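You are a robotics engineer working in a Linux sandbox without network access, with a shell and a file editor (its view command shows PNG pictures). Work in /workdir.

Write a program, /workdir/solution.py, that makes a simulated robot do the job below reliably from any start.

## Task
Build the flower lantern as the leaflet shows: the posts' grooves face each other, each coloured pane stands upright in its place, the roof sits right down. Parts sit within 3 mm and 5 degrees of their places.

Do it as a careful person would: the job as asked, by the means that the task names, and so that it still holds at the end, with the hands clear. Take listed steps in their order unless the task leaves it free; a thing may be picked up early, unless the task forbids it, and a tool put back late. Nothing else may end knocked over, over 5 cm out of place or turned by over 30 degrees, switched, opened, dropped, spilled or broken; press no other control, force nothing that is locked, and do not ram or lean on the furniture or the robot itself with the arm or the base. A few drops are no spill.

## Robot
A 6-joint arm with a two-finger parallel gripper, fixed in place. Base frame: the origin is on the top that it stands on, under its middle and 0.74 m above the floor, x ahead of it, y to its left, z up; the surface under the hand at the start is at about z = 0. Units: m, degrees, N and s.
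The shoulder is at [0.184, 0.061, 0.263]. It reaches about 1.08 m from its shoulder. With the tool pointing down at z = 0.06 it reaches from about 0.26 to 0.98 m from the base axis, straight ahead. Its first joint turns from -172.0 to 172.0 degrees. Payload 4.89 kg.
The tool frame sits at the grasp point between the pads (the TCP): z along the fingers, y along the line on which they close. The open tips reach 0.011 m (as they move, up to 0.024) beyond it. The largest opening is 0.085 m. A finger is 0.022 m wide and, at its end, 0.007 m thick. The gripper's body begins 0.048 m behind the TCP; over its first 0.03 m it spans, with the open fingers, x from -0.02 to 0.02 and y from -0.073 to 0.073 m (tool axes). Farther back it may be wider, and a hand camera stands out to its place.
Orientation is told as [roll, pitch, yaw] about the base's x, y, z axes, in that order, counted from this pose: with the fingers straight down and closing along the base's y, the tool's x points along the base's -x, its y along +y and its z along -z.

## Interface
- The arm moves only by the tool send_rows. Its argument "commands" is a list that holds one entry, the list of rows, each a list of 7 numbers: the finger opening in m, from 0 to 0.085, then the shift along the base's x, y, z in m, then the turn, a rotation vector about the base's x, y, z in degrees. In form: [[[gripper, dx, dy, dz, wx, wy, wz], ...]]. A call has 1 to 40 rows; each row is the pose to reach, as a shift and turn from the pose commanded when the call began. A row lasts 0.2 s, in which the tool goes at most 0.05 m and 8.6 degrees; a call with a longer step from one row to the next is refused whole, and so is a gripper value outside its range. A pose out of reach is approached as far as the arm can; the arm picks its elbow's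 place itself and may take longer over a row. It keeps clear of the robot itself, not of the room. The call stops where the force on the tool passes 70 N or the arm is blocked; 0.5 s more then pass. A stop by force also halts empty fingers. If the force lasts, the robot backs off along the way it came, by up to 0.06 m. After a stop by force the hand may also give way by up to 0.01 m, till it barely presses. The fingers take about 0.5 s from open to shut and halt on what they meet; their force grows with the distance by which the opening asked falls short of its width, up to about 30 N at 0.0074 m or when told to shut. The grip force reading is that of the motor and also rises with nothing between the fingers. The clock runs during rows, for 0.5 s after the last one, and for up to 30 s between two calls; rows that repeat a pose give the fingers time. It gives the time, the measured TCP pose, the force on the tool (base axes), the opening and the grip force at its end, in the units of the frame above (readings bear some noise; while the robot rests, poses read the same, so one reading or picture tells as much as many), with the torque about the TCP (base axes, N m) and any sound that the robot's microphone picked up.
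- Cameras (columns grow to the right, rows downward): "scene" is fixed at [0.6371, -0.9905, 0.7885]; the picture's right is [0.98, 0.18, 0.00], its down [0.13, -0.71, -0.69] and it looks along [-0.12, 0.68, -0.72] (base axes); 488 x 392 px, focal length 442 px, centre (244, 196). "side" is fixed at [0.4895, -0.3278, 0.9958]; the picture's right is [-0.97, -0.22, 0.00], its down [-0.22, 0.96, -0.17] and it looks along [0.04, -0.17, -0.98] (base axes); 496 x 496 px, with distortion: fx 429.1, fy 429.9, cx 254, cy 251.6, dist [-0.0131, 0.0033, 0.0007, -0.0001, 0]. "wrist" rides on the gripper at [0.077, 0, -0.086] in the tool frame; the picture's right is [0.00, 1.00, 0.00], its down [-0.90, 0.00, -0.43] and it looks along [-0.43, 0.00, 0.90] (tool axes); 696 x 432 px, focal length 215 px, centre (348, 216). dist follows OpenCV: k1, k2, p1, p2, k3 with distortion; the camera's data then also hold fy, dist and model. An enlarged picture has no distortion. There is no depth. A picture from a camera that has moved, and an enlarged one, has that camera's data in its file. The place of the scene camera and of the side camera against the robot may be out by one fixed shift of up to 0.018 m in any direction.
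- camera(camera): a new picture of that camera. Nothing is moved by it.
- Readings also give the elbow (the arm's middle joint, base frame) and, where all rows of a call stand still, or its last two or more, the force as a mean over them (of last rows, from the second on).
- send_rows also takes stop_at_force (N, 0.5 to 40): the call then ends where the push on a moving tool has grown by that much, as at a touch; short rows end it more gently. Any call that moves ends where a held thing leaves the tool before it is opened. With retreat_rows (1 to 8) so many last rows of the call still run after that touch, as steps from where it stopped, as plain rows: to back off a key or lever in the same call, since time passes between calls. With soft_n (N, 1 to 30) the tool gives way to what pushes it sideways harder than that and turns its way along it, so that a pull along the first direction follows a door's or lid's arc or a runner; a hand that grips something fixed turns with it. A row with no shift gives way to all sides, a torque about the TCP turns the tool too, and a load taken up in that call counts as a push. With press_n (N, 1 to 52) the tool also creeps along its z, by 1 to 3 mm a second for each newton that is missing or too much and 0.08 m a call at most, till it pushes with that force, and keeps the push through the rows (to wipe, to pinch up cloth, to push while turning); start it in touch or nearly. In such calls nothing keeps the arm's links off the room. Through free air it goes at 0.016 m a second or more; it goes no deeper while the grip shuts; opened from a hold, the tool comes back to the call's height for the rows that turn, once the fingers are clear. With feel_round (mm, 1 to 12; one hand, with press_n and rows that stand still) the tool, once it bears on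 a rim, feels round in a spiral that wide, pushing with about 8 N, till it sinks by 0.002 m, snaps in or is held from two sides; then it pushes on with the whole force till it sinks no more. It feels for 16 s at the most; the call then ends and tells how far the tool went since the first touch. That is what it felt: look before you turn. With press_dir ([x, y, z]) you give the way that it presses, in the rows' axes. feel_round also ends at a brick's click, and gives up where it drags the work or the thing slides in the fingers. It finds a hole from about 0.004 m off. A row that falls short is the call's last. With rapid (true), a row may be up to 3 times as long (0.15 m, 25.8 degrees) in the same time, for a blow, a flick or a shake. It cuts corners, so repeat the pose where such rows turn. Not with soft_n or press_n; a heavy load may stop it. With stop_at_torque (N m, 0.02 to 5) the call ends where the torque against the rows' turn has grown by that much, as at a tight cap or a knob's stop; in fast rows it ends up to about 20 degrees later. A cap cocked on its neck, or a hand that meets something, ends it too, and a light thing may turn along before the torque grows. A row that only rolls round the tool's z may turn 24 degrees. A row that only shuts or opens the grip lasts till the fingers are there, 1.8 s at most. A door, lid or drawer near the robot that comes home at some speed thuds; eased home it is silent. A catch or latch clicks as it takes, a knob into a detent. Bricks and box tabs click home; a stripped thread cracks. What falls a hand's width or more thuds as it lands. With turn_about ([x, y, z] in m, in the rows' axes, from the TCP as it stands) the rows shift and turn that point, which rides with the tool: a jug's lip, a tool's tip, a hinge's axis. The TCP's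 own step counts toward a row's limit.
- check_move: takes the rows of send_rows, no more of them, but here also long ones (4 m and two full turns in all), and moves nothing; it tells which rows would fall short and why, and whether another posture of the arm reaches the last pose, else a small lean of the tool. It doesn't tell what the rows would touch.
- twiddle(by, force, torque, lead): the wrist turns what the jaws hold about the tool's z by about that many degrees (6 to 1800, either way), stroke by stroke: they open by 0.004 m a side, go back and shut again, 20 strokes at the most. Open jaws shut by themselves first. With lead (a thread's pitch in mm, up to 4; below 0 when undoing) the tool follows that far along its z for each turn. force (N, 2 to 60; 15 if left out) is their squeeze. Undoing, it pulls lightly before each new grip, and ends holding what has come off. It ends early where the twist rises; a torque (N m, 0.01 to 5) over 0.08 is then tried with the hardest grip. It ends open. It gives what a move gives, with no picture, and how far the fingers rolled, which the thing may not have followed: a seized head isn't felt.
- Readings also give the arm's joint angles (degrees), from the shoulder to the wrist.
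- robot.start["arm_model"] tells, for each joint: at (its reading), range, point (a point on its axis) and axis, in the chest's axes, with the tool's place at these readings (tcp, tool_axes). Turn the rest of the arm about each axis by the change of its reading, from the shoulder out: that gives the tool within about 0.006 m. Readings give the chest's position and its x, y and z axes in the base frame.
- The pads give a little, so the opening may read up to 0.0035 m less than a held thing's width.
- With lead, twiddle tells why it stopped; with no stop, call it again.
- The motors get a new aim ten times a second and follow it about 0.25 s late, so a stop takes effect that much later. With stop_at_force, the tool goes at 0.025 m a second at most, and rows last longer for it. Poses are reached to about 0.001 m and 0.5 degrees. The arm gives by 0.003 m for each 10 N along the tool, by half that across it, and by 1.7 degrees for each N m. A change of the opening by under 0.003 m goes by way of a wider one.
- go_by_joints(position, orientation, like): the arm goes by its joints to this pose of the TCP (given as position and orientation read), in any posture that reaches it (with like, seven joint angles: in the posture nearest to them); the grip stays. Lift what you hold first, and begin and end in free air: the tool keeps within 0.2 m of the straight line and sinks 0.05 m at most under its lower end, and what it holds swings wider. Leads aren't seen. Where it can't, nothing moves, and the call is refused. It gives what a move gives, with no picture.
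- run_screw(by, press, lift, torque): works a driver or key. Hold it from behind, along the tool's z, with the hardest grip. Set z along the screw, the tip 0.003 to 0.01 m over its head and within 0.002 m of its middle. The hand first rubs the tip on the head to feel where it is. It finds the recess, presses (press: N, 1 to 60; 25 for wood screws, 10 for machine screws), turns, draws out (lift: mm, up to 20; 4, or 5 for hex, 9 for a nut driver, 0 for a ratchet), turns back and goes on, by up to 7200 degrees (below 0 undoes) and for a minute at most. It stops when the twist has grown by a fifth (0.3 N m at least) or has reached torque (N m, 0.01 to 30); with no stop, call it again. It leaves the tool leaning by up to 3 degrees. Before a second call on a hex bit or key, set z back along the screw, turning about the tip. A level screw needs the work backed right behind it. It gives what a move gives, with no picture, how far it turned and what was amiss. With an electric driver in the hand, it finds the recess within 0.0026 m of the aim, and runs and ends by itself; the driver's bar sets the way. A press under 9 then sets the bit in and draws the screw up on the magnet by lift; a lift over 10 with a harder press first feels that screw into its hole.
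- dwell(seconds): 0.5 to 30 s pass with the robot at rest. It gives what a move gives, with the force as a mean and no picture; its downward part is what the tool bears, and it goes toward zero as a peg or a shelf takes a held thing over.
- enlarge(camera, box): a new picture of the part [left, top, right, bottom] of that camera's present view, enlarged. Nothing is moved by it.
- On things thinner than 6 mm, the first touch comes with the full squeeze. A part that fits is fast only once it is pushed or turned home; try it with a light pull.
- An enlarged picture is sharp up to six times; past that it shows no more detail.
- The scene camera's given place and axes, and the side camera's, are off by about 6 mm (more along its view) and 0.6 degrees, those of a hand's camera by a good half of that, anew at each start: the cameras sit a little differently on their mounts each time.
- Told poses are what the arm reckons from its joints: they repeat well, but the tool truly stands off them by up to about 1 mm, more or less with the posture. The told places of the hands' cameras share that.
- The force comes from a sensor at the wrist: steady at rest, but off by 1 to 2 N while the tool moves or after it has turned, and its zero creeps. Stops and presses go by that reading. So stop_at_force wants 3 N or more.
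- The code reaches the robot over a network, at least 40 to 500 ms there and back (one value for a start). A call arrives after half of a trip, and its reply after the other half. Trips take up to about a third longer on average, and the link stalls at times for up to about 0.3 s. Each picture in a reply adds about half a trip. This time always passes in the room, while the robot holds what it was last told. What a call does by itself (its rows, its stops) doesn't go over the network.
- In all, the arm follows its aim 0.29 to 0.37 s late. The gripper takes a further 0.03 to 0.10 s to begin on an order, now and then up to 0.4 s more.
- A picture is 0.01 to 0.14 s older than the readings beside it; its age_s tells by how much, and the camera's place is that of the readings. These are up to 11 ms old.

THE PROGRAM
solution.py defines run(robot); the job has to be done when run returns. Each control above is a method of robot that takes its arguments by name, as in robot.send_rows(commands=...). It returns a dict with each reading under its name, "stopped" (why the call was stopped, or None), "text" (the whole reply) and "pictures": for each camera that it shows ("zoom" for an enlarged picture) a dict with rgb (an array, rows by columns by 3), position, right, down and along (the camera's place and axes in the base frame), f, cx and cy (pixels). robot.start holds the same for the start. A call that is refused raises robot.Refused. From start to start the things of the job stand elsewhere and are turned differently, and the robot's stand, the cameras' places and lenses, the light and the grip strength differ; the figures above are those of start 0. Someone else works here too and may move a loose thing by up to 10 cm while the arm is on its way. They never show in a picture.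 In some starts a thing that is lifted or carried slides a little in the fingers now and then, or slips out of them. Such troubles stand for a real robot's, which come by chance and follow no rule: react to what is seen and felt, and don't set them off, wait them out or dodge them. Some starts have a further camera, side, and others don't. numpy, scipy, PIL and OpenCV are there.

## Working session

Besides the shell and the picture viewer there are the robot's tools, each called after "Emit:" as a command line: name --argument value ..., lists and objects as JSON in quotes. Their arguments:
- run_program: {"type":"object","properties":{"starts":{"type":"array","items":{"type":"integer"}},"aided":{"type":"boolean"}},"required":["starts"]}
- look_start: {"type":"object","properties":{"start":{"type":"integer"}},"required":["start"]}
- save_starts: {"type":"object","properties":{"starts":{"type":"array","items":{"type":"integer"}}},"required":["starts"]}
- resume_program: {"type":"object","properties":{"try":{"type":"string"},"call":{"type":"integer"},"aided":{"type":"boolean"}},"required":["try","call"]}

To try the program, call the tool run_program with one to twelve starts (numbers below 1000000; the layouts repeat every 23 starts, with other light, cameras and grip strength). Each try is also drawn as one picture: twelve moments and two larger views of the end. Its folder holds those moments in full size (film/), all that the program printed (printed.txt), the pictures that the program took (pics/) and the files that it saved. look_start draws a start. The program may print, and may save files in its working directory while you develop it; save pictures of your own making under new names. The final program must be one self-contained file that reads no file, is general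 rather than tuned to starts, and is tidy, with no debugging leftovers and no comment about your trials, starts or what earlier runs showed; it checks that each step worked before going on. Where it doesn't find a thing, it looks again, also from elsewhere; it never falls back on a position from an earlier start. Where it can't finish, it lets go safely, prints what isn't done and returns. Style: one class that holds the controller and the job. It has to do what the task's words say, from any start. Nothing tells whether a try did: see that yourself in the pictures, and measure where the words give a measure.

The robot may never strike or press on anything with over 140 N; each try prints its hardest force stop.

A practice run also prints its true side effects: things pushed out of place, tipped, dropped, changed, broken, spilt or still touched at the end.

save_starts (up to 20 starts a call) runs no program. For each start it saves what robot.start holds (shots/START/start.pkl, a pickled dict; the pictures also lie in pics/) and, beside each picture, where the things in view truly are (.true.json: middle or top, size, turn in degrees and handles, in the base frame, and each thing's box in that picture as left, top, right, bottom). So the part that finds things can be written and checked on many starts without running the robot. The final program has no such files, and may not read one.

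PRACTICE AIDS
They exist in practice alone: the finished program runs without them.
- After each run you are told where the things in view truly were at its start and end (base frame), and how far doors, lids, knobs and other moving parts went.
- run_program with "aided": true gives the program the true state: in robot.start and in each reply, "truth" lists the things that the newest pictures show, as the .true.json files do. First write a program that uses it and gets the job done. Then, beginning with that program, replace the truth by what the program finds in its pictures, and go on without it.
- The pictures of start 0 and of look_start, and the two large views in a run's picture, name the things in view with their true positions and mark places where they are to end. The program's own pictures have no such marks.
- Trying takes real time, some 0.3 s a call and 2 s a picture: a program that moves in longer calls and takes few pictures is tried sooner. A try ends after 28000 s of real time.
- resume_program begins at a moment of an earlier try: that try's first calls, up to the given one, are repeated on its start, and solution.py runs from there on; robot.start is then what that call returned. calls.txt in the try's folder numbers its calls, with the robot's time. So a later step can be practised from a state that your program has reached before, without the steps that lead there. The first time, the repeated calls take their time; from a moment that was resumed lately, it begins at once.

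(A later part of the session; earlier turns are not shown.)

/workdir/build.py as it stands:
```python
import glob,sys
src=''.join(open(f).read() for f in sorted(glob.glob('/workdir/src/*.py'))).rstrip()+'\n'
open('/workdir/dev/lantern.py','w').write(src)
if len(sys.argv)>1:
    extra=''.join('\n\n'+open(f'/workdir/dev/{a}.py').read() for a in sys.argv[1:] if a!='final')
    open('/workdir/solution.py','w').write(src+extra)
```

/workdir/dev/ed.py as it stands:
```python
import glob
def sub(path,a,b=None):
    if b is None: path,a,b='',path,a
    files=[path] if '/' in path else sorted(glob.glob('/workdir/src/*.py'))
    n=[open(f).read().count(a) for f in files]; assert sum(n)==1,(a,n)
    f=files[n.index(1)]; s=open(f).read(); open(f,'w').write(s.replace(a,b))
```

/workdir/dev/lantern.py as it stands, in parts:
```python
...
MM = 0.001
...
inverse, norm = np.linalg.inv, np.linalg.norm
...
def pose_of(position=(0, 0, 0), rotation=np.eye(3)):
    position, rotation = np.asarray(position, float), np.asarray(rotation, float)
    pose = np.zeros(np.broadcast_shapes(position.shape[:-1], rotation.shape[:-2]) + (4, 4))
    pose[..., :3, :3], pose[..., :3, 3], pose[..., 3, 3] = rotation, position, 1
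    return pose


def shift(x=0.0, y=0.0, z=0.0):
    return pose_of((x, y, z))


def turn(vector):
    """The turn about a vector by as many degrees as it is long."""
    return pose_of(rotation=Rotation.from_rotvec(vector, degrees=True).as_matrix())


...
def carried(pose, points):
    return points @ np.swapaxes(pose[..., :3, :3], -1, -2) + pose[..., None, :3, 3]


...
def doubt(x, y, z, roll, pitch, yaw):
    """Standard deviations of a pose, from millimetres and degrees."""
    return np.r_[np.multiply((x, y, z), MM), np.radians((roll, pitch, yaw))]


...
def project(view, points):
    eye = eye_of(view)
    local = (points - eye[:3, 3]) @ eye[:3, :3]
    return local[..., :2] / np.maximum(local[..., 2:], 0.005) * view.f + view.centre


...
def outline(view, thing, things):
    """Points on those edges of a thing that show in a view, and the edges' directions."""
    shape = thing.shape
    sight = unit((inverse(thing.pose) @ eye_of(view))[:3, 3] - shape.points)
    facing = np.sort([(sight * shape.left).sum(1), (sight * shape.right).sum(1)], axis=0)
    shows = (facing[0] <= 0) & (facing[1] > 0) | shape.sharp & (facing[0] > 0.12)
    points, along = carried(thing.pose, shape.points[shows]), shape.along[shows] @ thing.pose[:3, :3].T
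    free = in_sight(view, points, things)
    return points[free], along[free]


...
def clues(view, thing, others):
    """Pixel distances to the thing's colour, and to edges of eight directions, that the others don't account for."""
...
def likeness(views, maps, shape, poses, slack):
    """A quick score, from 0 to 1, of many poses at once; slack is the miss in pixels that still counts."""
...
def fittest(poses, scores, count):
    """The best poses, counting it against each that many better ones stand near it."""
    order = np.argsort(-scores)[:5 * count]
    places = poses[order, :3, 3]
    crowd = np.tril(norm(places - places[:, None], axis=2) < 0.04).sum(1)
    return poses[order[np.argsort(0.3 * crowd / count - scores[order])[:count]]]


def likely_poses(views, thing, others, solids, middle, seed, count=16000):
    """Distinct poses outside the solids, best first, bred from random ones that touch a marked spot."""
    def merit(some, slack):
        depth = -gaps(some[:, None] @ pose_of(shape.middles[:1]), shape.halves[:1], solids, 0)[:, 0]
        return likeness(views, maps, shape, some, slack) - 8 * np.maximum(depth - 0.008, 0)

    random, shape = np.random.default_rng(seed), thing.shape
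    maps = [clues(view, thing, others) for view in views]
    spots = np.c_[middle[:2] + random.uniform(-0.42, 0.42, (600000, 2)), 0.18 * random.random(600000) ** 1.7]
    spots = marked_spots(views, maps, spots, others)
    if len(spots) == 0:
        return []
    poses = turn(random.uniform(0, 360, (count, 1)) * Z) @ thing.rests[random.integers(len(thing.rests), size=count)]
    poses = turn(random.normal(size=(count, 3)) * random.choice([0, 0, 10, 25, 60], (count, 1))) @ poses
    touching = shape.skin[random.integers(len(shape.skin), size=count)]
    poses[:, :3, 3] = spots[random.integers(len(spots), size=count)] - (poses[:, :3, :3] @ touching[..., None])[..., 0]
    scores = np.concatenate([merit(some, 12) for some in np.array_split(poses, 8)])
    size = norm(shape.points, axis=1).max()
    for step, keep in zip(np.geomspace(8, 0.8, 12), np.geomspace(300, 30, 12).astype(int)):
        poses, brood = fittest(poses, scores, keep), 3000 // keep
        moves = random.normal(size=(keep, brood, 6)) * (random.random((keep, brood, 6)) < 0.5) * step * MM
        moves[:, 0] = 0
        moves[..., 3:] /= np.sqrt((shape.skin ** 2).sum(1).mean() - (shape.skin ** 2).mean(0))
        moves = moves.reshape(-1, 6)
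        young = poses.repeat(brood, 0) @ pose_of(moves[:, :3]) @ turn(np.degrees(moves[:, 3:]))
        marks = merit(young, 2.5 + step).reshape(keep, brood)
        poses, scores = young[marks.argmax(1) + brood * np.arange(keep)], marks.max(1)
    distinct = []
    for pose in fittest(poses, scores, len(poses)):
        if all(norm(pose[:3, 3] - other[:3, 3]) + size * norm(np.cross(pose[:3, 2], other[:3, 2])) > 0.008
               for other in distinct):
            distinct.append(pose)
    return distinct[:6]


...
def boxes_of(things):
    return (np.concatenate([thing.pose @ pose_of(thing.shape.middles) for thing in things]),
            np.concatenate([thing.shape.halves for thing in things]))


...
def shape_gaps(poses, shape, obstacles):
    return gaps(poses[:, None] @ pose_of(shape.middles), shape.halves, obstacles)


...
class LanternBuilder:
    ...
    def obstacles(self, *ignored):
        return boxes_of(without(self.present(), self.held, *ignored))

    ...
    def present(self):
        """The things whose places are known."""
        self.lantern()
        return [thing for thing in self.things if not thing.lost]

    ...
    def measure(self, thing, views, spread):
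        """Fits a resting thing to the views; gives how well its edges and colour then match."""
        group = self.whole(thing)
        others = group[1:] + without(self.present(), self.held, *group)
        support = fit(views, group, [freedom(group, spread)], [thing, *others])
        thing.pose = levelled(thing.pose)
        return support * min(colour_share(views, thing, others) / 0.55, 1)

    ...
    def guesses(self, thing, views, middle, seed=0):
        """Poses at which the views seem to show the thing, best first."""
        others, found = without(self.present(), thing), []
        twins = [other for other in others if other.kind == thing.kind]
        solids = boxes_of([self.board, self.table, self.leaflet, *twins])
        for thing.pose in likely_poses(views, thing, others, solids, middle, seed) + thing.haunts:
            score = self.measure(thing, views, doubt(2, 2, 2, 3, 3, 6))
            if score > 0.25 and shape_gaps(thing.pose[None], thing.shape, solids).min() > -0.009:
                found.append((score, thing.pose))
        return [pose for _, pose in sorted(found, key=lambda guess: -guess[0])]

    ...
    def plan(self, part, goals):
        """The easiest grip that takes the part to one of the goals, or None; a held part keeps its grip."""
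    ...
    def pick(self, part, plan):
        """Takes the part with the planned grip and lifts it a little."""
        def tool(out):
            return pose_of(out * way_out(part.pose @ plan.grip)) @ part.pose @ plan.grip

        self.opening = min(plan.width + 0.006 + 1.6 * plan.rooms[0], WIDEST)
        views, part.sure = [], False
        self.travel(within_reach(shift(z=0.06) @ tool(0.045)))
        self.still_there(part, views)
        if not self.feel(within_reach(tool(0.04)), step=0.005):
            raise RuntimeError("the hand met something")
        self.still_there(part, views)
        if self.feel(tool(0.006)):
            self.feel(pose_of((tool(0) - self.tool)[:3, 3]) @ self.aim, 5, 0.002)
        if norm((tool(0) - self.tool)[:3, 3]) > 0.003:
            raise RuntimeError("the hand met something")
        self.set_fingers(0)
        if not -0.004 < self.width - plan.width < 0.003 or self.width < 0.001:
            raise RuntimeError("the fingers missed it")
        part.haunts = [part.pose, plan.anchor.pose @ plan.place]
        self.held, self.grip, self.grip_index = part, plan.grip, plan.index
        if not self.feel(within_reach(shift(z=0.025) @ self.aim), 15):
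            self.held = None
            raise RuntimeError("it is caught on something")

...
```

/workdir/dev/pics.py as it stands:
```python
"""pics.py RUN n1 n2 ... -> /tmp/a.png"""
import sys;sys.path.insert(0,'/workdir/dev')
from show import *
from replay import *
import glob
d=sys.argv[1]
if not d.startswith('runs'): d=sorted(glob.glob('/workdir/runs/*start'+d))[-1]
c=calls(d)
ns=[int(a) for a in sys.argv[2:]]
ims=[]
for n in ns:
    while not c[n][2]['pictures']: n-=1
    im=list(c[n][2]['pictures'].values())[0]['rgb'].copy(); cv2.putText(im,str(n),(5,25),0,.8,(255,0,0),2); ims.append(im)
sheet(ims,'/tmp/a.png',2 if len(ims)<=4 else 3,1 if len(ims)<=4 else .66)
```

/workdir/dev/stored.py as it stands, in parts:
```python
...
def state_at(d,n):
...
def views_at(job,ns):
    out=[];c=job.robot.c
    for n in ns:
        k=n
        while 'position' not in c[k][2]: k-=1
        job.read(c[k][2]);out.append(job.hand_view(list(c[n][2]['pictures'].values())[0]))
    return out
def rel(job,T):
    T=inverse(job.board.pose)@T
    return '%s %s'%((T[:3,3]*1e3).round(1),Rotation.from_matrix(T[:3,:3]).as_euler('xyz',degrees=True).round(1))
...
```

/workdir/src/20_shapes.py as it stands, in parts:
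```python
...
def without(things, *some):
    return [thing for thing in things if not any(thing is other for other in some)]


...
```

```bash
cd /workdir; grep -n "DROP" runs/025*/log.txt | cut -c1-140; sed -n '/DROP post/,/SKIP/p' runs/025_start342/log.txt | cut -c1-220 | head -70
```

```text
runs/025_start342/log.txt:21:#40 DROP candle 1 15 [138.7 119.7 149.2] [ 0.2  0.  -0. ]
runs/025_start342/log.txt:39:#91 DROP post 16 18 [ 42.2 -98.1 150.3] [ 0.1  0.  89.8]
runs/025_start342/log.txt:56:#143 DROP post 3 12 [-113.7  -21.1  184.1] [  -0.3   -0.3 -179.8]
runs/025_start342/log.txt:75:#247 DROP post 9 9 [-44.4 -97.4 150.8] [ 0.2  0.2 -0. ]
runs/025_start342/log.txt:98:#325 DROP post 10 11 [-43.9 -11.1 150.9] [ -0.3   0.3 -89.8]
runs/025_start342/log.txt:116:#382 DROP roof 1 12 [-140.3   71.9  149.3] [ 0.2  0.  89.8]
runs/025_start343/log.txt:22:#40 DROP candle 5 10 [ 18.9 -83.4 109.2] [-0.3  0.1 -0.1]
runs/025_start343/log.txt:39:#91 DROP post 3 17 [-235.9  -90.   254.7] [-0.2  0.4 90.4]
runs/025_start343/log.txt:57:#143 DROP post 5 12 [-51.7 -17.5 184. ] [   0.    -0.3 -179.7]
runs/025_start343/log.txt:75:#195 DROP post 5 9 [-44.  -97.6 183.4] [-0.   0.5 -0.1]
runs/025_start343/log.txt:92:#247 DROP post 3 11 [-171.6  -19.7  184.7] [ -0.4   0.1 -90.2]
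runs/025_start343/log.txt:147:#419 DROP roof 14 14 [ -0.6 -55.7 216.6] [-0.1 -0.1 89.8]
runs/025_start344/log.txt:21:#40 DROP candle 6 9 [ -0.6 -55.5 103.4] [-0.2 -0.1 -0.2]
runs/025_start344/log.txt:48:#116 DROP post 6 18 [-132.   -93.   263.1] [ 0.2 -0.1 90. ]
runs/025_start344/log.txt:65:#168 DROP post 9 12 [ 42.5 -11.8 149.7] [   0.     0.2 -180. ]
runs/025_start344/log.txt:83:#220 DROP post 2 9 [-143.2  -91.6  184.4] [ 0.4 -0.1 -0.2]
runs/025_start344/log.txt:101:#272 DROP post 8 11 [-44.3 -12.4 150. ] [  0.    0.2 -89.9]
runs/025_start344/log.txt:156:#441 DROP roof 4 13 [-117.2   50.4  218.2] [ 0.3  0.2 90. ]
runs/025_start348/log.txt:22:#40 DROP candle 4 13 [  87.  -105.8  179.1] [-0.2 -0.  -6.2]
runs/025_start348/log.txt:40:#91 DROP post 14 17 [ 42.  -97.9 150.7] [ 0.3 -0.2 90. ]
runs/025_start348/log.txt:57:#143 DROP post 2 12 [-144.2  -22.9  184.2] [   0.2   -0.2 -179.7]
runs/025_start348/log.txt:74:#195 DROP post 1 9 [-175.6  -89.3  184.7] [-0.   0.1 -0.1]
runs/025_start348/log.txt:91:#247 DROP post 11 11 [-43.4 -11.3 150.5] [ -0.1   0.2 -90.5]
runs/025_start348/log.txt:144:#413 DROP roof 12 13 [ -0.8 -54.7 216.8] [ 0.3  0.1 90.3]
#91 DROP post 16 18 [ 42.2 -98.1 150.3] [ 0.1  0.  89.8]
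post: dropped
#101 guesses post 1 [  29.4 -103.7  103.2] [175.2  12.3 179.8] 
#107 recognise post True [  29.3 -103.6  103.6] [-12.   -5.1  89.7] [0.62 0.51 0.41 0.5  0.62] 
#107 plan_from post cost 0.4 w 0.016 rooms [10. 10.] pick [ -2.  -9. -46.] to base [ 43.  -43.   51.5] [ 0.  0. 90.] lean 4 
#109 still_there post [  28.8 -103.6  103.5] [-12.   -5.1  90. ] [0.54 0.53] 
#111 still_there post [  28.8 -103.5  103.4] [-12.   -5.   90.2] [0.62 0.58] 
#115 pick post w 0.0160 grip [  3.5   0.  -56.7] [-4.  0. 90.] 
#119 check_hold 0.71 0.74 grip [  4.1   0.2 -57.5] [-4.6  0.1 90. ] off [-0.  -1.  55.3] [-0.5 -0.2 -0.1] 
#124 check_hold 0.70 0.75 grip [  4.2   0.3 -58.1] [-4.2  0.1 90. ] off [ 0.3  0.2 26.8] [ 0.3  0.1 -0.2] 
   #128 stopped in row 6: the force on the tool changed by as much a [] [0.5624, -0.49, 0.1519] 210.4
#130 put post off [ 0.2 -0.3 -1.2] [ 0.3  0.1 -0.2] 
#134 sits_right post True [0.6 0.6] off [ 0.1  0.2 -0.4] [-0.   0.   1.1] base [ -0.7 -55.   43.2] [-0.  0. -0.] 
#134 plan_from post cost 0.0 w 0.016 rooms [10. 10.] pick [ -0.   0. -45.] to base [43.  43.  51.5] [  0.   0. 180.] lean 0 
#136 still_there post [-175.7  -24.8   79.2] [  0.  -0. 180.] [0.66 0.66] 
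#138 still_there post [-175.7  -25.    79.1] [  0.   -0.  179.9] [0.7  0.63] 
#142 pick post w 0.0160 grip [  0.   -0.  -56.1] [  0.   0. 180.] 
#143 DROP post 3 12 [-113.7  -21.1  184.1] [  -0.3   -0.3 -179.8]
post: dropped
#153 guesses post 2 [-248.9   -8.2   79.5] [ -14.9    2.3 -178.8] | [-254.6  -32.8   79.4] [-7.2  3.5  0.9] 
#159 recognise post False [-252.1   -8.    80.4] [ -0.1  14.8 -88.2] [0.21 0.21 0.22 0.19 0.18] 
#165 recognise post False [-251.4  -30.    78.8] [  0.3  -4.4 -90.5] [0.27 0.27 0.24 0.28 0.31] 
#173 guesses post 0  
#181 guesses post 0  (8s)
#189 guesses post 0  
#197 guesses post 0  
#205 guesses post 0  
#213 guesses post 0  
#221 guesses post 0  (8s)
#229 guesses post 0  (14s)
#237 guesses post 0  
SKIP post the post is nowhere to be seen
#247 DROP post 9 9 [-44.4 -97.4 150.8] [ 0.2  0.2 -0. ]
post: dropped
#257 guesses post 1 [-118.9 -196.8    8. ] [  33.5   90.  -124.7] 
#263 recognise post True [-119.  -197.3    7.7] [-90.   -0.  -68.1] [0.74 0.74 0.57 0.51 0.67 0.67 0.51 0.57 0.74] 
#263 plan_from post cost 7.2 w 0.016 rooms [10. 10.] pick [ -18.  -41. -203.] to base [-43.  -43.   51.5] [180.   0.  90.] lean 45 
#266 still_there post [-118.5 -196.9    7.9] [-90.   -0.  -68.1] [0.67 0.66] 
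#268 still_there post [-118.5 -196.9    7.6] [-90.   -0.  -68.1] [0.71 0.68] 
#272 pick post w 0.0160 grip [-36.2   0.  -62.6] [-135.    0.   90.] 
#277 check_hold 0.63 0.86 grip [-35.5  -0.1 -62.8] [-135.2    0.1   90.1] off [ -0.1   0.3 -56.7] [-0.1 -0.2 -0.2] 
#282 check_hold 0.63 0.82 grip [-35.3  -0.2 -62.9] [-135.2    0.1   90.1] off [  0.4  -0.9 -26.8] [-0.1 -0.2 -0. ] 
   #286 stopped in row 5: the force on the tool changed by as much a [] [0.4883, -0.4154, 0.1636] 501.4
#288 put post off [0.4 0.2 0.7] [0.  0.  0.1] 
#292 sits_right post True [0.65 0.65] off [ 0.1 -0.  -0.6] [-180.     0.    89.7] base [ -0.8 -55.   43.1] [-0.   0.  -0.2] 
#292 plan_from post cost 0.0 w 0.016 rooms [10. 10.] pick [ -0.  -0. -45.] to base [-43.   43.   51.5] [  0.   0. -90.] lean 0 
post: it is no longer where it was
#302 recognise post False [-241.3  -23.9   77.2] [ -1.2   0.6 -91.4] [0.19 0.19 0.16 0.15 0.18] 
#310 guesses post 3 [-242.4  -25.4   79.2] [  7.8  -0.4 -89.9] | [-242.5  -25.3   79.2] [  7.7  -0.4 -89.8] 
#316 recognise post True [-243.   -25.1   79.6] [  7.6  -0.1 -89.7] [0.65 0.65 0.54 0.48 0.59] 
#316 plan_from post cost 0.2 w 0.016 rooms [10. 10.] pick [ -3.  -3. -45.] to base [-43.   43.   51.5] [  0.   0. -90.] lean 4 
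#318 still_there post [-243.2  -25.3   79.5] [  7.6  -0.  -89.9] [0.7 0.7] 
#320 still_there post [-243.1  -25.2   79.3] [  7.6  -0.  -90. ] [0.56 0.62] 
#324 pick post w 0.0160 grip [  3.5  -0.  -56.7] [  4.   0. -90.] 
   #325 None ['heard: thud'] [0.5629, -0.368, 0.2079] 567.7
#325 DROP post 10 11 [-43.9 -11.1 150.9] [ -0.3   0.3 -89.8]
post: dropped
#335 guesses post 3 [-78.1 -10.   43.9] [-2.4 65.1  1.6] | [-78.1 -10.   44. ] [-2.5 65.1  1.5] 
#341 recognise post True [-78.6 -10.   44.2] [176.3  64.9   0.2] [0.66 0.66 0.51 0.56 0.71 0.71 0.56 0.51 0.66] 
#341 plan_from post cost 4.3 w 0.016 rooms [ 9.95 10.  ] pick [ 22.  27. -42.] to base [-43.   43.   51.5] [180.   0.   0.] lean 30 
#343 still_there post [-79.3 -10.3  43.6] [176.1  64.9  -0. ] [0.75 0.74] 
#345 still_there post [-79.3 -10.4  43.5] [176.2  64.9   0.1] [0.85 0.77] 
#349 pick post w 0.0160 grip [  7.1  -0.  -18.2] [180.  30.   0.] 
#353 check_hold 0.68 0.88 grip [  6.7  -0.1 -21.5] [180.   29.9  -0. ] off [  0.   -0.1 -53.8] [-0.   0.  -0.3] 
#358 check_hold 0.67 0.78 grip [  0.1  -0.1 -32.9] [180.   31.1  -0. ] off [ -0.4  -0.3 -13.7] [ 0.  -1.2 -0.2] 
   #361 stopped in row 5: the force on the tool changed by as much a [] [0.5517, -0.3576, 0.1218] 624.6
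#363 put post off [1.  0.  0.8] [ 0.  -1.2 -0.2] 
#367 sits_right post True [0.65 0.65] off [0.  0.3 0.1] [-180.     0.    89.7] base [ -0.8 -55.1  42.5] [-0.   0.  -0.1] 
#373 recognise roof True [-140.6   72.1   24.1] [ 0.  0. 90.] [0.72] 
#373 plan_from roof cost 0.0 w 0.025 rooms [10. 10.] pick [ -0.   0. -45.] to base [  0.    0.  125.3] [ 0.  0. 90.] lean 0 
```

```bash
cd /workdir && python dev/pics.py runs/025_start342 147 149 151 153
```

```text
(no output)
```

View /tmp/a.png

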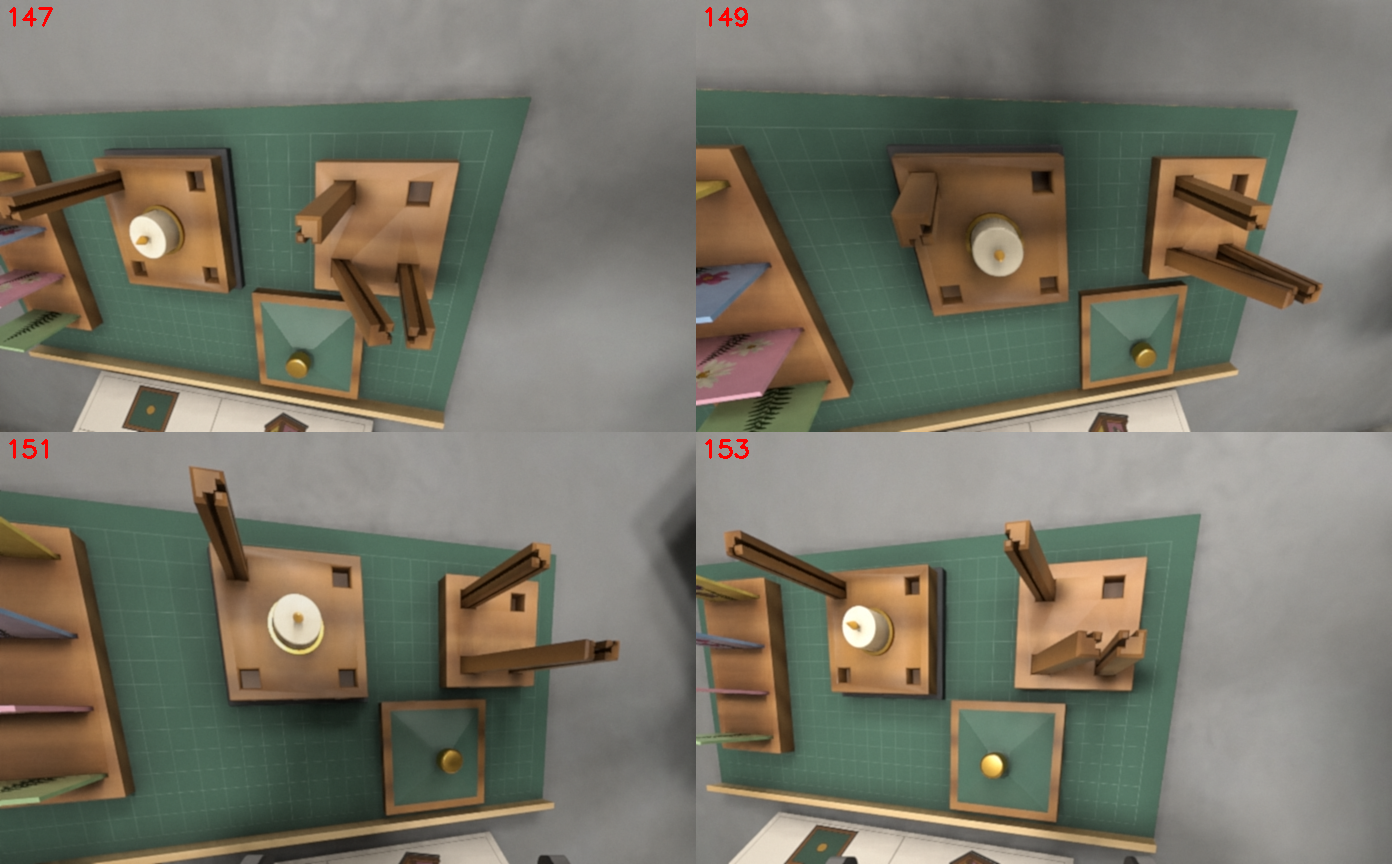

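```bash
cd /workdir && cat dev/evsearch.py dev/mksearch.py; cat > /tmp/s3.py <<'E'
from stored import *
job=state_at('025_start342',146)
views=views_at(job,[147,149,151,153])
t=[p for p in job.parts if p.lost][0]
print([rel(job,h) for h in t.haunts])
others=without(job.present(),t)
maps=[clues(v,t,others) for v in views]
h=t.haunts[0]
foot=h@shift(z=-.06)
foot=pose_of(foot[:3,3])
R=np.random.default_rng(0)
P=pose_of(R.normal(size=(5000,3))*.002)@foot@turn(R.normal(size=(5000,3))*10)@inverse(foot)@h
s=likeness(views,maps,t.shape,P,4)
for k in np.argsort(-s)[:5]:
    t.pose=P[k];m=job.measure(t,views,doubt(2,2,2,3,3,6));print(s[k],rel(job,P[k]),m,rel(job,t.pose),likeness(views,maps,t.shape,t.pose[None],3.3))
twins=[o for o in others if o.kind==t.kind];solids=boxes_of([job.board,job.table,job.leaflet,*twins])
print(shape_gaps(t.pose[None],t.shape,solids))
for p in likely_poses(views,t,others,solids,h[:3,3],0): print(rel(job,p),likeness(views,maps,t.shape,p[None],3.3),shape_gaps(p[None],t.shape,solids))
E
./p /tmp/s3.py
```

```text
import sys,pickle,multiprocessing,time
from stored import *
S={'board':BOARD,'stand, rack and rail':FITTINGS,'table':TABLE,'wall':WALL,'leaflet':LEAFLET}
def setup(e):
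    job=LanternBuilder(Record(start=dict(position=[.4,-.4,.4],orientation=[0,0,0],gripper_width=.085)))
    for t in e['things']:
        x=job.add(t['name'],t['pose'],t['colour'],None,t['kind']) if t['kind'] else [r for r in job.room if r.name==t['name']][0];x.pose=t['pose'];x.lost=t['lost']
        if t['me']: me=x
        if t['name'] in('board','base'): setattr(job,t['name'],x)
    V=[Record(rgb=np.float32(r),told=eye,mount=Record(pose=np.eye(4)),f=f,centre=c,screens=[Record(pose=tool,shape=hand_shape(.085))]) for r,eye,f,c,tool in e['views']]
    return job,me,V
def go(e):
    job,me,V=setup(e);t=time.process_time()
    if e['true'] is None and e['tag'].startswith('014_start322') and me.kind=='post': e['true']=job.board.pose@shift(-.022,-.0158,.1103)@turn(179*Z)
    if e['true'] is None: return
    vis=sum(in_picture(v,project(v,e['true'][:3,3])) for v in V)
    if vis<3: return
    res=[]
    for seed in (0,1):
        g=job.guesses(me,V,e['middle'],seed);res.append([int(norm((p-e['true'])[:3,3])*1e3) for p in g[:2]])
    return e['tag'],me.name,res,[min(r+[99])<6 for r in res],time.process_time()-t
if __name__=='__main__':
    E=sum([pickle.load(open(f,'rb')) for f in sys.argv[1:]],[])
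    R=[r for r in multiprocessing.Pool(2).map(go,E,1) if r]
    for r in R:
        if not all(r[3]): print(r[:3])
    print(len(R),np.mean([r[3] for r in R]),np.mean([r[4] for r in R])/2)
"""collects every guesses() situation after taking stock from recorded runs, with the pose that was confirmed next"""
import sys,glob,io,contextlib,pickle,os,multiprocessing
import replay as RP,numpy as np
def go(d):
    G={};exec(open(d+'/solution.py').read(),G);B=G['LanternBuilder'];job=B(RP.Fake(d));out=[];pend=[]
    if not any('guesses' in l and int(l.split()[0][1:])>30 for l in open(d+'/log.txt')): return []
    for f in G['SETUP']: f(job)
    g0,r0=B.guesses,B.recognise
    def g(s,t,views,middle,*a):
        if s.parts:
            T=[dict(name=x.name,pose=x.pose,colour=x.colour,kind=x.kind,lost=x.lost,me=x is t) for x in s.things]
            V=[(np.uint8(v.rgb.clip(0,255).round()),G['eye_of'](v),v.f,v.centre,v.screens[0].pose) for v in views]
            e=dict(tag='%s#%d'%(os.path.basename(d),s.robot.n),things=T,views=V,middle=middle,true=None);out.append(e);pend.append((t,e))
        return g0(s,t,views,middle,*a)
    def r(s,t,*a):
        ok=r0(s,t,*a)
        if ok:
            for x,e in pend:
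                if x is t: e['true']=t.pose
            pend[:]=[p for p in pend if p[0] is not t]
        return ok
    B.guesses,B.recognise=g,r
    try:
        with contextlib.redirect_stdout(io.StringIO()): job.build()
    except (RP.End,Exception) as e: pass
    return out
ds=sorted(sum([glob.glob('/workdir/runs/'+a+'*') for a in sys.argv[2:]],[]))
R=sum(multiprocessing.Pool(2).map(go,ds,1),[])
pickle.dump(R,open(sys.argv[1],'wb'));print(len(R),sum(e['true'] is not None for e in R))
['[-175.7  -25.    79.1] [  0.   -0.  179.9]', '[ 42.4 -12.   94.7] [  0.  -0. 180.]']
0.23103631237249928 [-196.3  -25.9   76.7] [   4.3   17.4 -169.1] 0.4246204408661795 [-197.   -24.9   78.5] [   1.    23.6 -178.7] [0.23]
0.22734892811595958 [-197.3  -25.6   76.7] [   5.5   18.7 -166.6] 0.4256377903433694 [-197.   -25.    78.6] [   1.1   23.6 -178.5] [0.23]
0.219096116834329 [-199.1  -24.4   78.6] [  0.3  20.2 178.9] 0.5603206249036818 [-199.7  -24.9   85.1] [   0.6   23.8 -179.3] [0.26]
0.21768675335957036 [-195.2  -25.8   74.6] [   4.3   17.8 -166.7] 0.41213034448869407 [-195.8  -24.9   75.9] [   1.2   23.8 -178.2] [0.22]
0.21019523455137135 [-196.2  -25.2   73. ] [ -2.1  23.3 174.4] 0.41394222222697796 [-195.7  -24.9   75.9] [   0.9   23.9 -178.9] [0.22]
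[[-0.]]
[-114.4  237.   -17.2] [-45.1 -25.6 166.7] [0.35] [[-0.07]]
[-250.6   -6.8   80.7] [16.4  0.1 -5.3] [0.34] [[0.]]
[-258.3  -32.8   79. ] [-7.2  1.9 -3.1] [0.33] [[0.]]
[-213.4  -24.3   94.7] [   3.7   36.7 -173.8] [0.32] [[-0.02]]
[-116.7  231.6  -10.1] [-135.6  -20.2   35.3] [0.33] [[-0.06]]
[-205.6  -19.6  102.5] [-130.2   26.7 -107.5] [0.3] [[-0.02]]
```

```bash
cd /workdir && cat >> /tmp/s3.py <<'E'
t.pose=job.board.pose@pose_of(np.array([-199.7,-24.9,85.1])*MM,Rotation.from_euler('xyz',[.6,23.8,-179.3],degrees=True).as_matrix())
p0=t.pose
for dz in (-4,0,4,8,12):
    t.pose=p0@shift(z=dz*MM);print(dz,job.measure(t,views,doubt(2,2,2,3,3,6)),rel(job,t.pose),likeness(views,maps,t.shape,t.pose[None],3.3))
t.pose=p0@shift(z=4*MM);job.measure(t,views,doubt(2,2,2,3,3,6))
ims=[]
for v,m in zip(views,maps):
    im=v.rgb.clip(0,255).astype(np.uint8).copy();im[m[8]==0]=im[m[8]==0]//2+np.uint8([0,0,120]);im[m[:8].min(0)==0]=(255,255,0)
    c=project(v,t.pose[:3,3]).astype(int);im=cv2.resize(cv2.getRectSubPix(im,(230,200),tuple(map(float,c))),None,fx=3,fy=3,interpolation=cv2.INTER_NEAREST)
    for q in project(v,outline(v,t,[t])[0]): cv2.circle(im,tuple(((q-c+[115,100])*3).astype(int)),1,(255,0,0),-1)
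    ims.append(im)
cv2.imwrite('/tmp/a.png',np.vstack([np.hstack(ims[:2]),np.hstack(ims[2:])])[...,::-1])
E
./p /tmp/s3.py | tail -5
```

```text
-4 0.5645038967692305 [-199.7  -24.9   85.1] [   0.6   23.8 -179.4] [0.26]
0 0.5648131608625256 [-199.8  -24.9   85.2] [   0.5   23.8 -179.4] [0.27]
4 0.5644108554140204 [-199.8  -24.9   85.2] [   0.5   23.8 -179.4] [0.27]
8 0.5650893307922528 [-199.8  -24.9   85.3] [   0.5   23.7 -179.4] [0.27]
12 0.3520775271564403 [-203.   -24.8   92.2] [   1.3   23.9 -178.6] [0.21]
```

View /tmp/a.png

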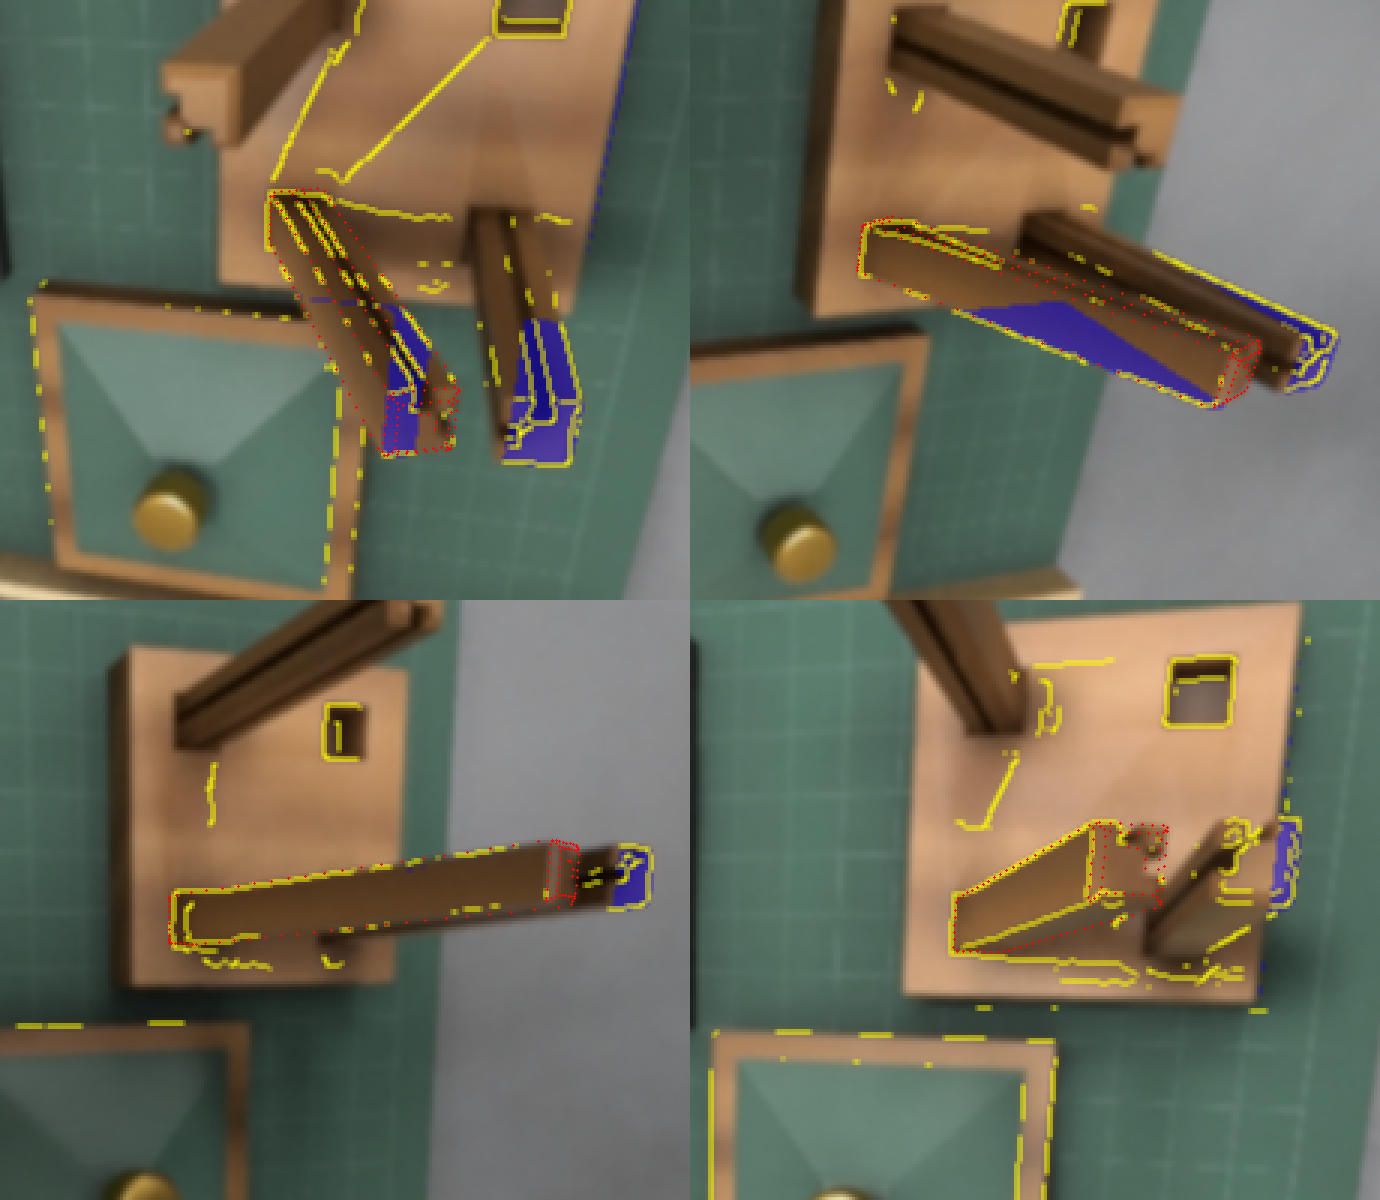

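```bash
cd /workdir && cat > /tmp/e.py <<'E'
from ed import sub
sub('''def likely_poses(views, thing, others, solids, middle, seed, count=16000):''','''def leaning_poses(views, maps, shape, pose, random, count=6000):
    """The likeliest ways in which a thing that stood at the pose may now lean about its foot."""
    foot = pose_of([*pose[:2, 3], carried(pose, shape.points)[:, 2].min()])
    poses = foot @ turn(random.normal(0, 12, (count, 3))) @ inverse(foot) @ pose
    poses[:, :3, 3] += random.normal((0, 0, 5), (2, 2, 4), (count, 3)) * MM
    return list(poses[np.argsort(-likeness(views, maps, shape, poses, 4))[:3]])


def likely_poses(views, maps, thing, others, solids, middle, random, count=16000):''')
sub('''    random, shape = np.random.default_rng(seed), thing.shape
    maps = [clues(view, thing, others) for view in views]
''','''    shape = thing.shape
''')
sub('''        for thing.pose in likely_poses(views, thing, others, solids, middle, seed) + thing.haunts:
''','''        maps, random = [clues(view, thing, others) for view in views], np.random.default_rng(seed)
        poses = likely_poses(views, maps, thing, others, solids, middle, random)
        for haunt in thing.haunts:
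            poses += [haunt, *leaning_poses(views, maps, thing.shape, haunt, random)]
        for thing.pose in poses:
''')
sub('''        views, part.sure = [], False
''','''        views, part.sure, part.haunts = [], False, [part.pose, plan.anchor.pose @ plan.place]
''')
sub('''        part.haunts = [part.pose, plan.anchor.pose @ plan.place]
        self.held,''','''        self.held,''')
E
./p /tmp/e.py; python build.py harness dB drops; cat > /tmp/s3.py <<'E'
from stored import *
job=state_at('025_start342',146)
t=[p for p in job.parts if p.lost][0]
for ns in ([147,149,151,153],[167,169,171,173],[183,185,187,189]):
  views=views_at(job,ns)
  for seed in (0,1): print([rel(job,p) for p in job.guesses(t,views,t.haunts[0][:3,3],seed)[:2]])
E
./p /tmp/s3.py
```

```text
['[-199.7  -24.9   85.1] [   0.6   23.8 -179.4]', '[-199.8  -24.9   85.2] [   0.5   23.8 -179.6]']
['[-199.8  -24.9   85.2] [   0.6   23.8 -179.3]', '[-199.8  -24.9   85.1] [   0.6   23.8 -179.3]']
['[-199.2  -24.8   85.2] [  0.2  24.  179.8]', '[-199.2  -24.8   85.1] [  0.2  24.  179.8]']
['[-199.2  -24.8   85.1] [  0.2  24.  179.8]', '[-199.2  -24.8   85.2] [  0.2  23.9 179.6]']
['[-200.1  -24.9   85.2] [   0.2   23.7 -179.8]', '[-200.1  -24.9   85.2] [   0.2   23.7 -179.7]']
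['[-200.1  -24.9   85.2] [   0.2   23.7 -179.7]', '[-200.1  -24.9   85.3] [   0.1   23.7 -179.9]']
```

```bash
cd /workdir && cat > /tmp/e.py <<'E'
from ed import sub
sub("shape.halves[:1], solids, 0)[:, 0]","shape.halves[:1], solids, 0.0)[:, 0]")
sub('''    distinct = []
    for pose in fittest(poses, scores, len(poses)):
        if all(norm(pose[:3, 3] - other[:3, 3]) + size * norm(np.cross(pose[:3, 2], other[:3, 2])) > 0.008
               for other in distinct):
            distinct.append(pose)
    return distinct[:6]
''','''    return distinct(fittest(poses, scores, len(poses)), shape)[:6]
''')
sub('''    size = norm(shape.points, axis=1).max()
''','')
sub('''def leaning_poses(''','''def distinct(poses, shape):
    """The poses without those that all but repeat an earlier one."""
    kept, size = [], norm(shape.points, axis=1).max()
    for pose in poses:
        if all(norm(pose[:3, 3] - other[:3, 3]) + size * norm(np.cross(pose[:3, 2], other[:3, 2])) > 0.008
               for other in kept):
            kept.append(pose)
    return kept


def leaning_poses(''')
sub("        return [pose for _, pose in sorted(found, key=lambda guess: -guess[0])]","        return distinct([pose for _, pose in sorted(found, key=lambda guess: -guess[0])], thing.shape)")
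E
./p /tmp/e.py; python build.py harness dB drops; time ./p dev/evsearch.py dev/s1.pkl
```

```text
('013_start314#213', 'blue pane', [[0, 8], [8, 47]])
('014_start322#167', 'post', [[42, 25], [41, 29]])
('014_start323#535', 'post', [[], []])
34 0.9264705882352942 2.121855282779412
real	1m17.008s
user	2m19.391s
sys	0m6.065s
```

Emit:
run_program --starts '[343,345,347,352]'

```text
start 343: the program ran to its end; ended at 1301 s after 742 calls; force stops 0; side effects: none; picture: runs/026_start343/film.png
truly, at the start (base frame, m): lantern post middle [0.335, -0.252, 0.08], turned 45.0 degrees; lantern post middle [0.378, -0.294, 0.08], turned -45.0 degrees; lantern post middle [0.381, -0.206, 0.08], turned -135.0 degrees; lantern post middle [0.424, -0.248, 0.08], turned 135.0 degrees; pink flower pane middle [0.717, -0.492, 0.067], turned -45.0 degrees; yellow flower pane middle [0.639, -0.57, 0.067], turned -45.0 degrees; green flower pane middle [0.756, -0.453, 0.067], turned -45.0 degrees; blue flower pane middle [0.678, -0.531, 0.067], turned -45.0 degrees; battery candle middle [0.496, -0.565, 0.024], turned -136.0 degrees; lantern roof middle [0.474, -0.165, 0.038], turned -124.0 degrees; lantern base middle [0.526, -0.393, 0.029], turned -45.0 degrees; lantern leaflet middle [0.759, -0.155, 0.133], turned -44.0 degrees; lantern work board middle [0.565, -0.354, 0.017], turned -45.0 degrees
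truly, at the end (base frame, m): lantern post middle [0.536, -0.68, 0.09], turned 65.0 degrees; lantern post middle [0.452, -0.641, 0.087], turned -25.0 degrees; lantern post middle [0.483, -0.352, 0.017], turned 42.0 degrees; lantern post middle [0.572, -0.601, 0.094], turned 155.0 degrees; pink flower pane middle [0.492, -0.664, 0.105], turned 158.0 degrees; yellow flower pane middle [0.554, -0.641, 0.095], turned 66.0 degrees; green flower pane middle [0.515, -0.608, 0.068], turned -19.0 degrees; blue flower pane middle [0.469, -0.6, 0.092], turned -112.0 degrees; battery candle middle [0.485, -0.634, 0.064], turned 84.0 degrees; lantern roof middle [0.938, -0.436, 0.045], turned -106.0 degrees; lantern leaflet middle [0.76, -0.152, 0.133], turned -44.0 degrees
 slipped out of the fingers
post: it slipped out of the fingers
SKIP post too many tries
SKIP roof the base is nowhere to be seen
The lantern is built.
cpu 108

start 345: the program ran to its end; ended at 610 s after 391 calls; force stops 0; side effects: none; picture: runs/026_start345/film.png
truly, at the start (base frame, m): lantern post middle [0.371, -0.287, 0.08], turned 45.0 degrees; lantern post middle [0.413, -0.33, 0.08], turned -45.0 degrees; lantern post middle [0.416, -0.241, 0.08], turned -135.0 degrees; lantern post middle [0.459, -0.284, 0.08], turned 135.0 degrees; pink flower pane middle [0.752, -0.528, 0.067], turned -45.0 degrees; yellow flower pane middle [0.675, -0.605, 0.067], turned -45.0 degrees; green flower pane middle [0.791, -0.489, 0.067], turned -45.0 degrees; blue flower pane middle [0.713, -0.566, 0.067], turned -45.0 degrees; battery candle middle [0.517, -0.609, 0.024], turned 115.0 degrees; lantern roof middle [0.552, -0.24, 0.038], turned -45.0 degrees
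truly, at the end (base frame, m): lantern post middle [0.562, -0.489, 0.095], turned 45.0 degrees; lantern post middle [0.501, -0.429, 0.095], turned -45.0 degrees; lantern post middle [0.562, -0.368, 0.095], turned -135.0 degrees; lantern post middle [0.623, -0.429, 0.095], turned 135.0 degrees; pink flower pane middle [0.817, -0.734, 0.002], turned 47.0 degrees; yellow flower pane middle [0.593, -0.459, 0.098], turned -135.0 degrees; green flower pane middle [0.593, -0.399, 0.098], turned -45.0 degrees; blue flower pane middle [0.531, -0.398, 0.098], turned 45.0 degrees; battery candle middle [0.562, -0.429, 0.067], turned 114.0 degrees; lantern roof middle [0.563, -0.429, 0.182], turned -45.0 degrees; lantern base middle [0.562, -0.429, 0.029], turned -45.0 degrees; lantern work board middle [0.6, -0.39, 0.017], turned -45.0 degrees; lantern leaflet middle [0.856, -0.251, 0.133], turned -45.0 degrees
reen pane: dropped
blue pane: dropped
yellow pane: dropped
pink pane: dropped
SKIP pink pane there is no way to move the pink pane
The lantern is built.
cpu 44

start 347: the program ran to its end; ended at 772 s after 468 calls; force stops 0; side effects: none; picture: runs/026_start347/film.png
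truly, at the start (base frame, m): lantern post middle [0.264, -0.393, 0.08], turned 45.0 degrees; lantern post middle [0.307, -0.436, 0.08], turned -45.0 degrees; lantern post middle [0.31, -0.347, 0.08], turned -135.0 degrees; lantern post middle [0.353, -0.39, 0.08], turned 135.0 degrees; pink flower pane middle [0.646, -0.634, 0.067], turned -45.0 degrees; yellow flower pane middle [0.568, -0.711, 0.067], turned -45.0 degrees; green flower pane middle [0.685, -0.595, 0.067], turned -45.0 degrees; blue flower pane middle [0.607, -0.672, 0.067], turned -45.0 degrees; battery candle middle [0.62, -0.476, 0.033], turned -87.0 degrees; lantern roof middle [0.446, -0.346, 0.038], turned -45.0 degrees; lantern base middle [0.455, -0.535, 0.029], turned -45.0 degrees; lantern work board middle [0.494, -0.496, 0.017], turned -45.0 degrees
truly, at the end (base frame, m): lantern post middle [0.456, -0.595, 0.095], turned 45.0 degrees; lantern post middle [0.395, -0.535, 0.095], turned -45.0 degrees; lantern post middle [0.456, -0.474, 0.095], turned -135.0 degrees; lantern post middle [0.517, -0.534, 0.095], turned 136.0 degrees; pink flower pane middle [0.425, -0.565, 0.098], turned -45.0 degrees; yellow flower pane middle [0.67, -0.864, 0.002], turned 67.0 degrees; green flower pane middle [0.536, -0.428, 0.011], turned -45.0 degrees; blue flower pane middle [0.425, -0.504, 0.098], turned 45.0 degrees; battery candle middle [0.456, -0.534, 0.067], turned -87.0 degrees; lantern roof middle [0.456, -0.535, 0.182], turned -45.0 degrees; lantern base middle [0.456, -0.534, 0.029], turned -45.0 degrees; lantern work board middle [0.495, -0.495, 0.017], turned -45.0 degrees; lantern leaflet middle [0.715, -0.324, 0.133], turned -47.0 degrees
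too many tries
blue pane: dropped
yellow pane: dropped
SKIP yellow pane there is no way to move the yellow pane
pink pane: dropped
The lantern is built.
cpu 45

start 352: the program ran to its end; ended at 640 s after 385 calls; force stops 0; side effects: none; picture: runs/026_start352/film.png
truly, at the start (base frame, m): lantern post middle [0.264, -0.393, 0.08], turned 45.0 degrees; lantern post middle [0.307, -0.436, 0.08], turned -45.0 degrees; lantern post middle [0.31, -0.347, 0.08], turned -135.0 degrees; lantern post middle [0.353, -0.39, 0.08], turned 135.0 degrees; pink flower pane middle [0.646, -0.634, 0.067], turned -45.0 degrees; yellow flower pane middle [0.568, -0.711, 0.067], turned -45.0 degrees; green flower pane middle [0.685, -0.595, 0.067], turned -45.0 degrees; blue flower pane middle [0.607, -0.672, 0.067], turned -45.0 degrees; battery candle middle [0.6, -0.577, 0.033], turned -45.0 degrees; lantern roof middle [0.446, -0.346, 0.038], turned -45.0 degrees; lantern leaflet middle [0.706, -0.314, 0.133], turned -46.0 degrees; lantern work board middle [0.494, -0.496, 0.017], turned -45.0 degrees; lantern base middle [0.455, -0.535, 0.029], turned -45.0 degrees
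truly, at the end (base frame, m): lantern post middle [0.455, -0.596, 0.095], turned 45.0 degrees; lantern post middle [0.394, -0.535, 0.095], turned -45.0 degrees; lantern post middle [0.455, -0.474, 0.095], turned -135.0 degrees; lantern post middle [0.516, -0.535, 0.095], turned 135.0 degrees; pink flower pane middle [0.425, -0.566, 0.098], turned -45.0 degrees; yellow flower pane middle [0.642, -0.983, 0.002], turned 126.0 degrees; green flower pane middle [0.486, -0.505, 0.098], turned -45.0 degrees; blue flower pane middle [0.425, -0.505, 0.098], turned -135.0 degrees; battery candle middle [0.455, -0.535, 0.067], turned -45.0 degrees; lantern roof middle [0.455, -0.535, 0.182], turned -45.0 degrees; lantern base middle [0.455, -0.535, 0.029], turned -45.0 degrees; lantern work board middle [0.494, -0.496, 0.017], turned -45.0 degrees; lantern leaflet middle [0.706, -0.314, 0.133], turned -46.0 degrees
 pane: dropped
blue pane: dropped
yellow pane: dropped
SKIP yellow pane there is no way to move the yellow pane
pink pane: dropped
The lantern is built.
cpu 40
```

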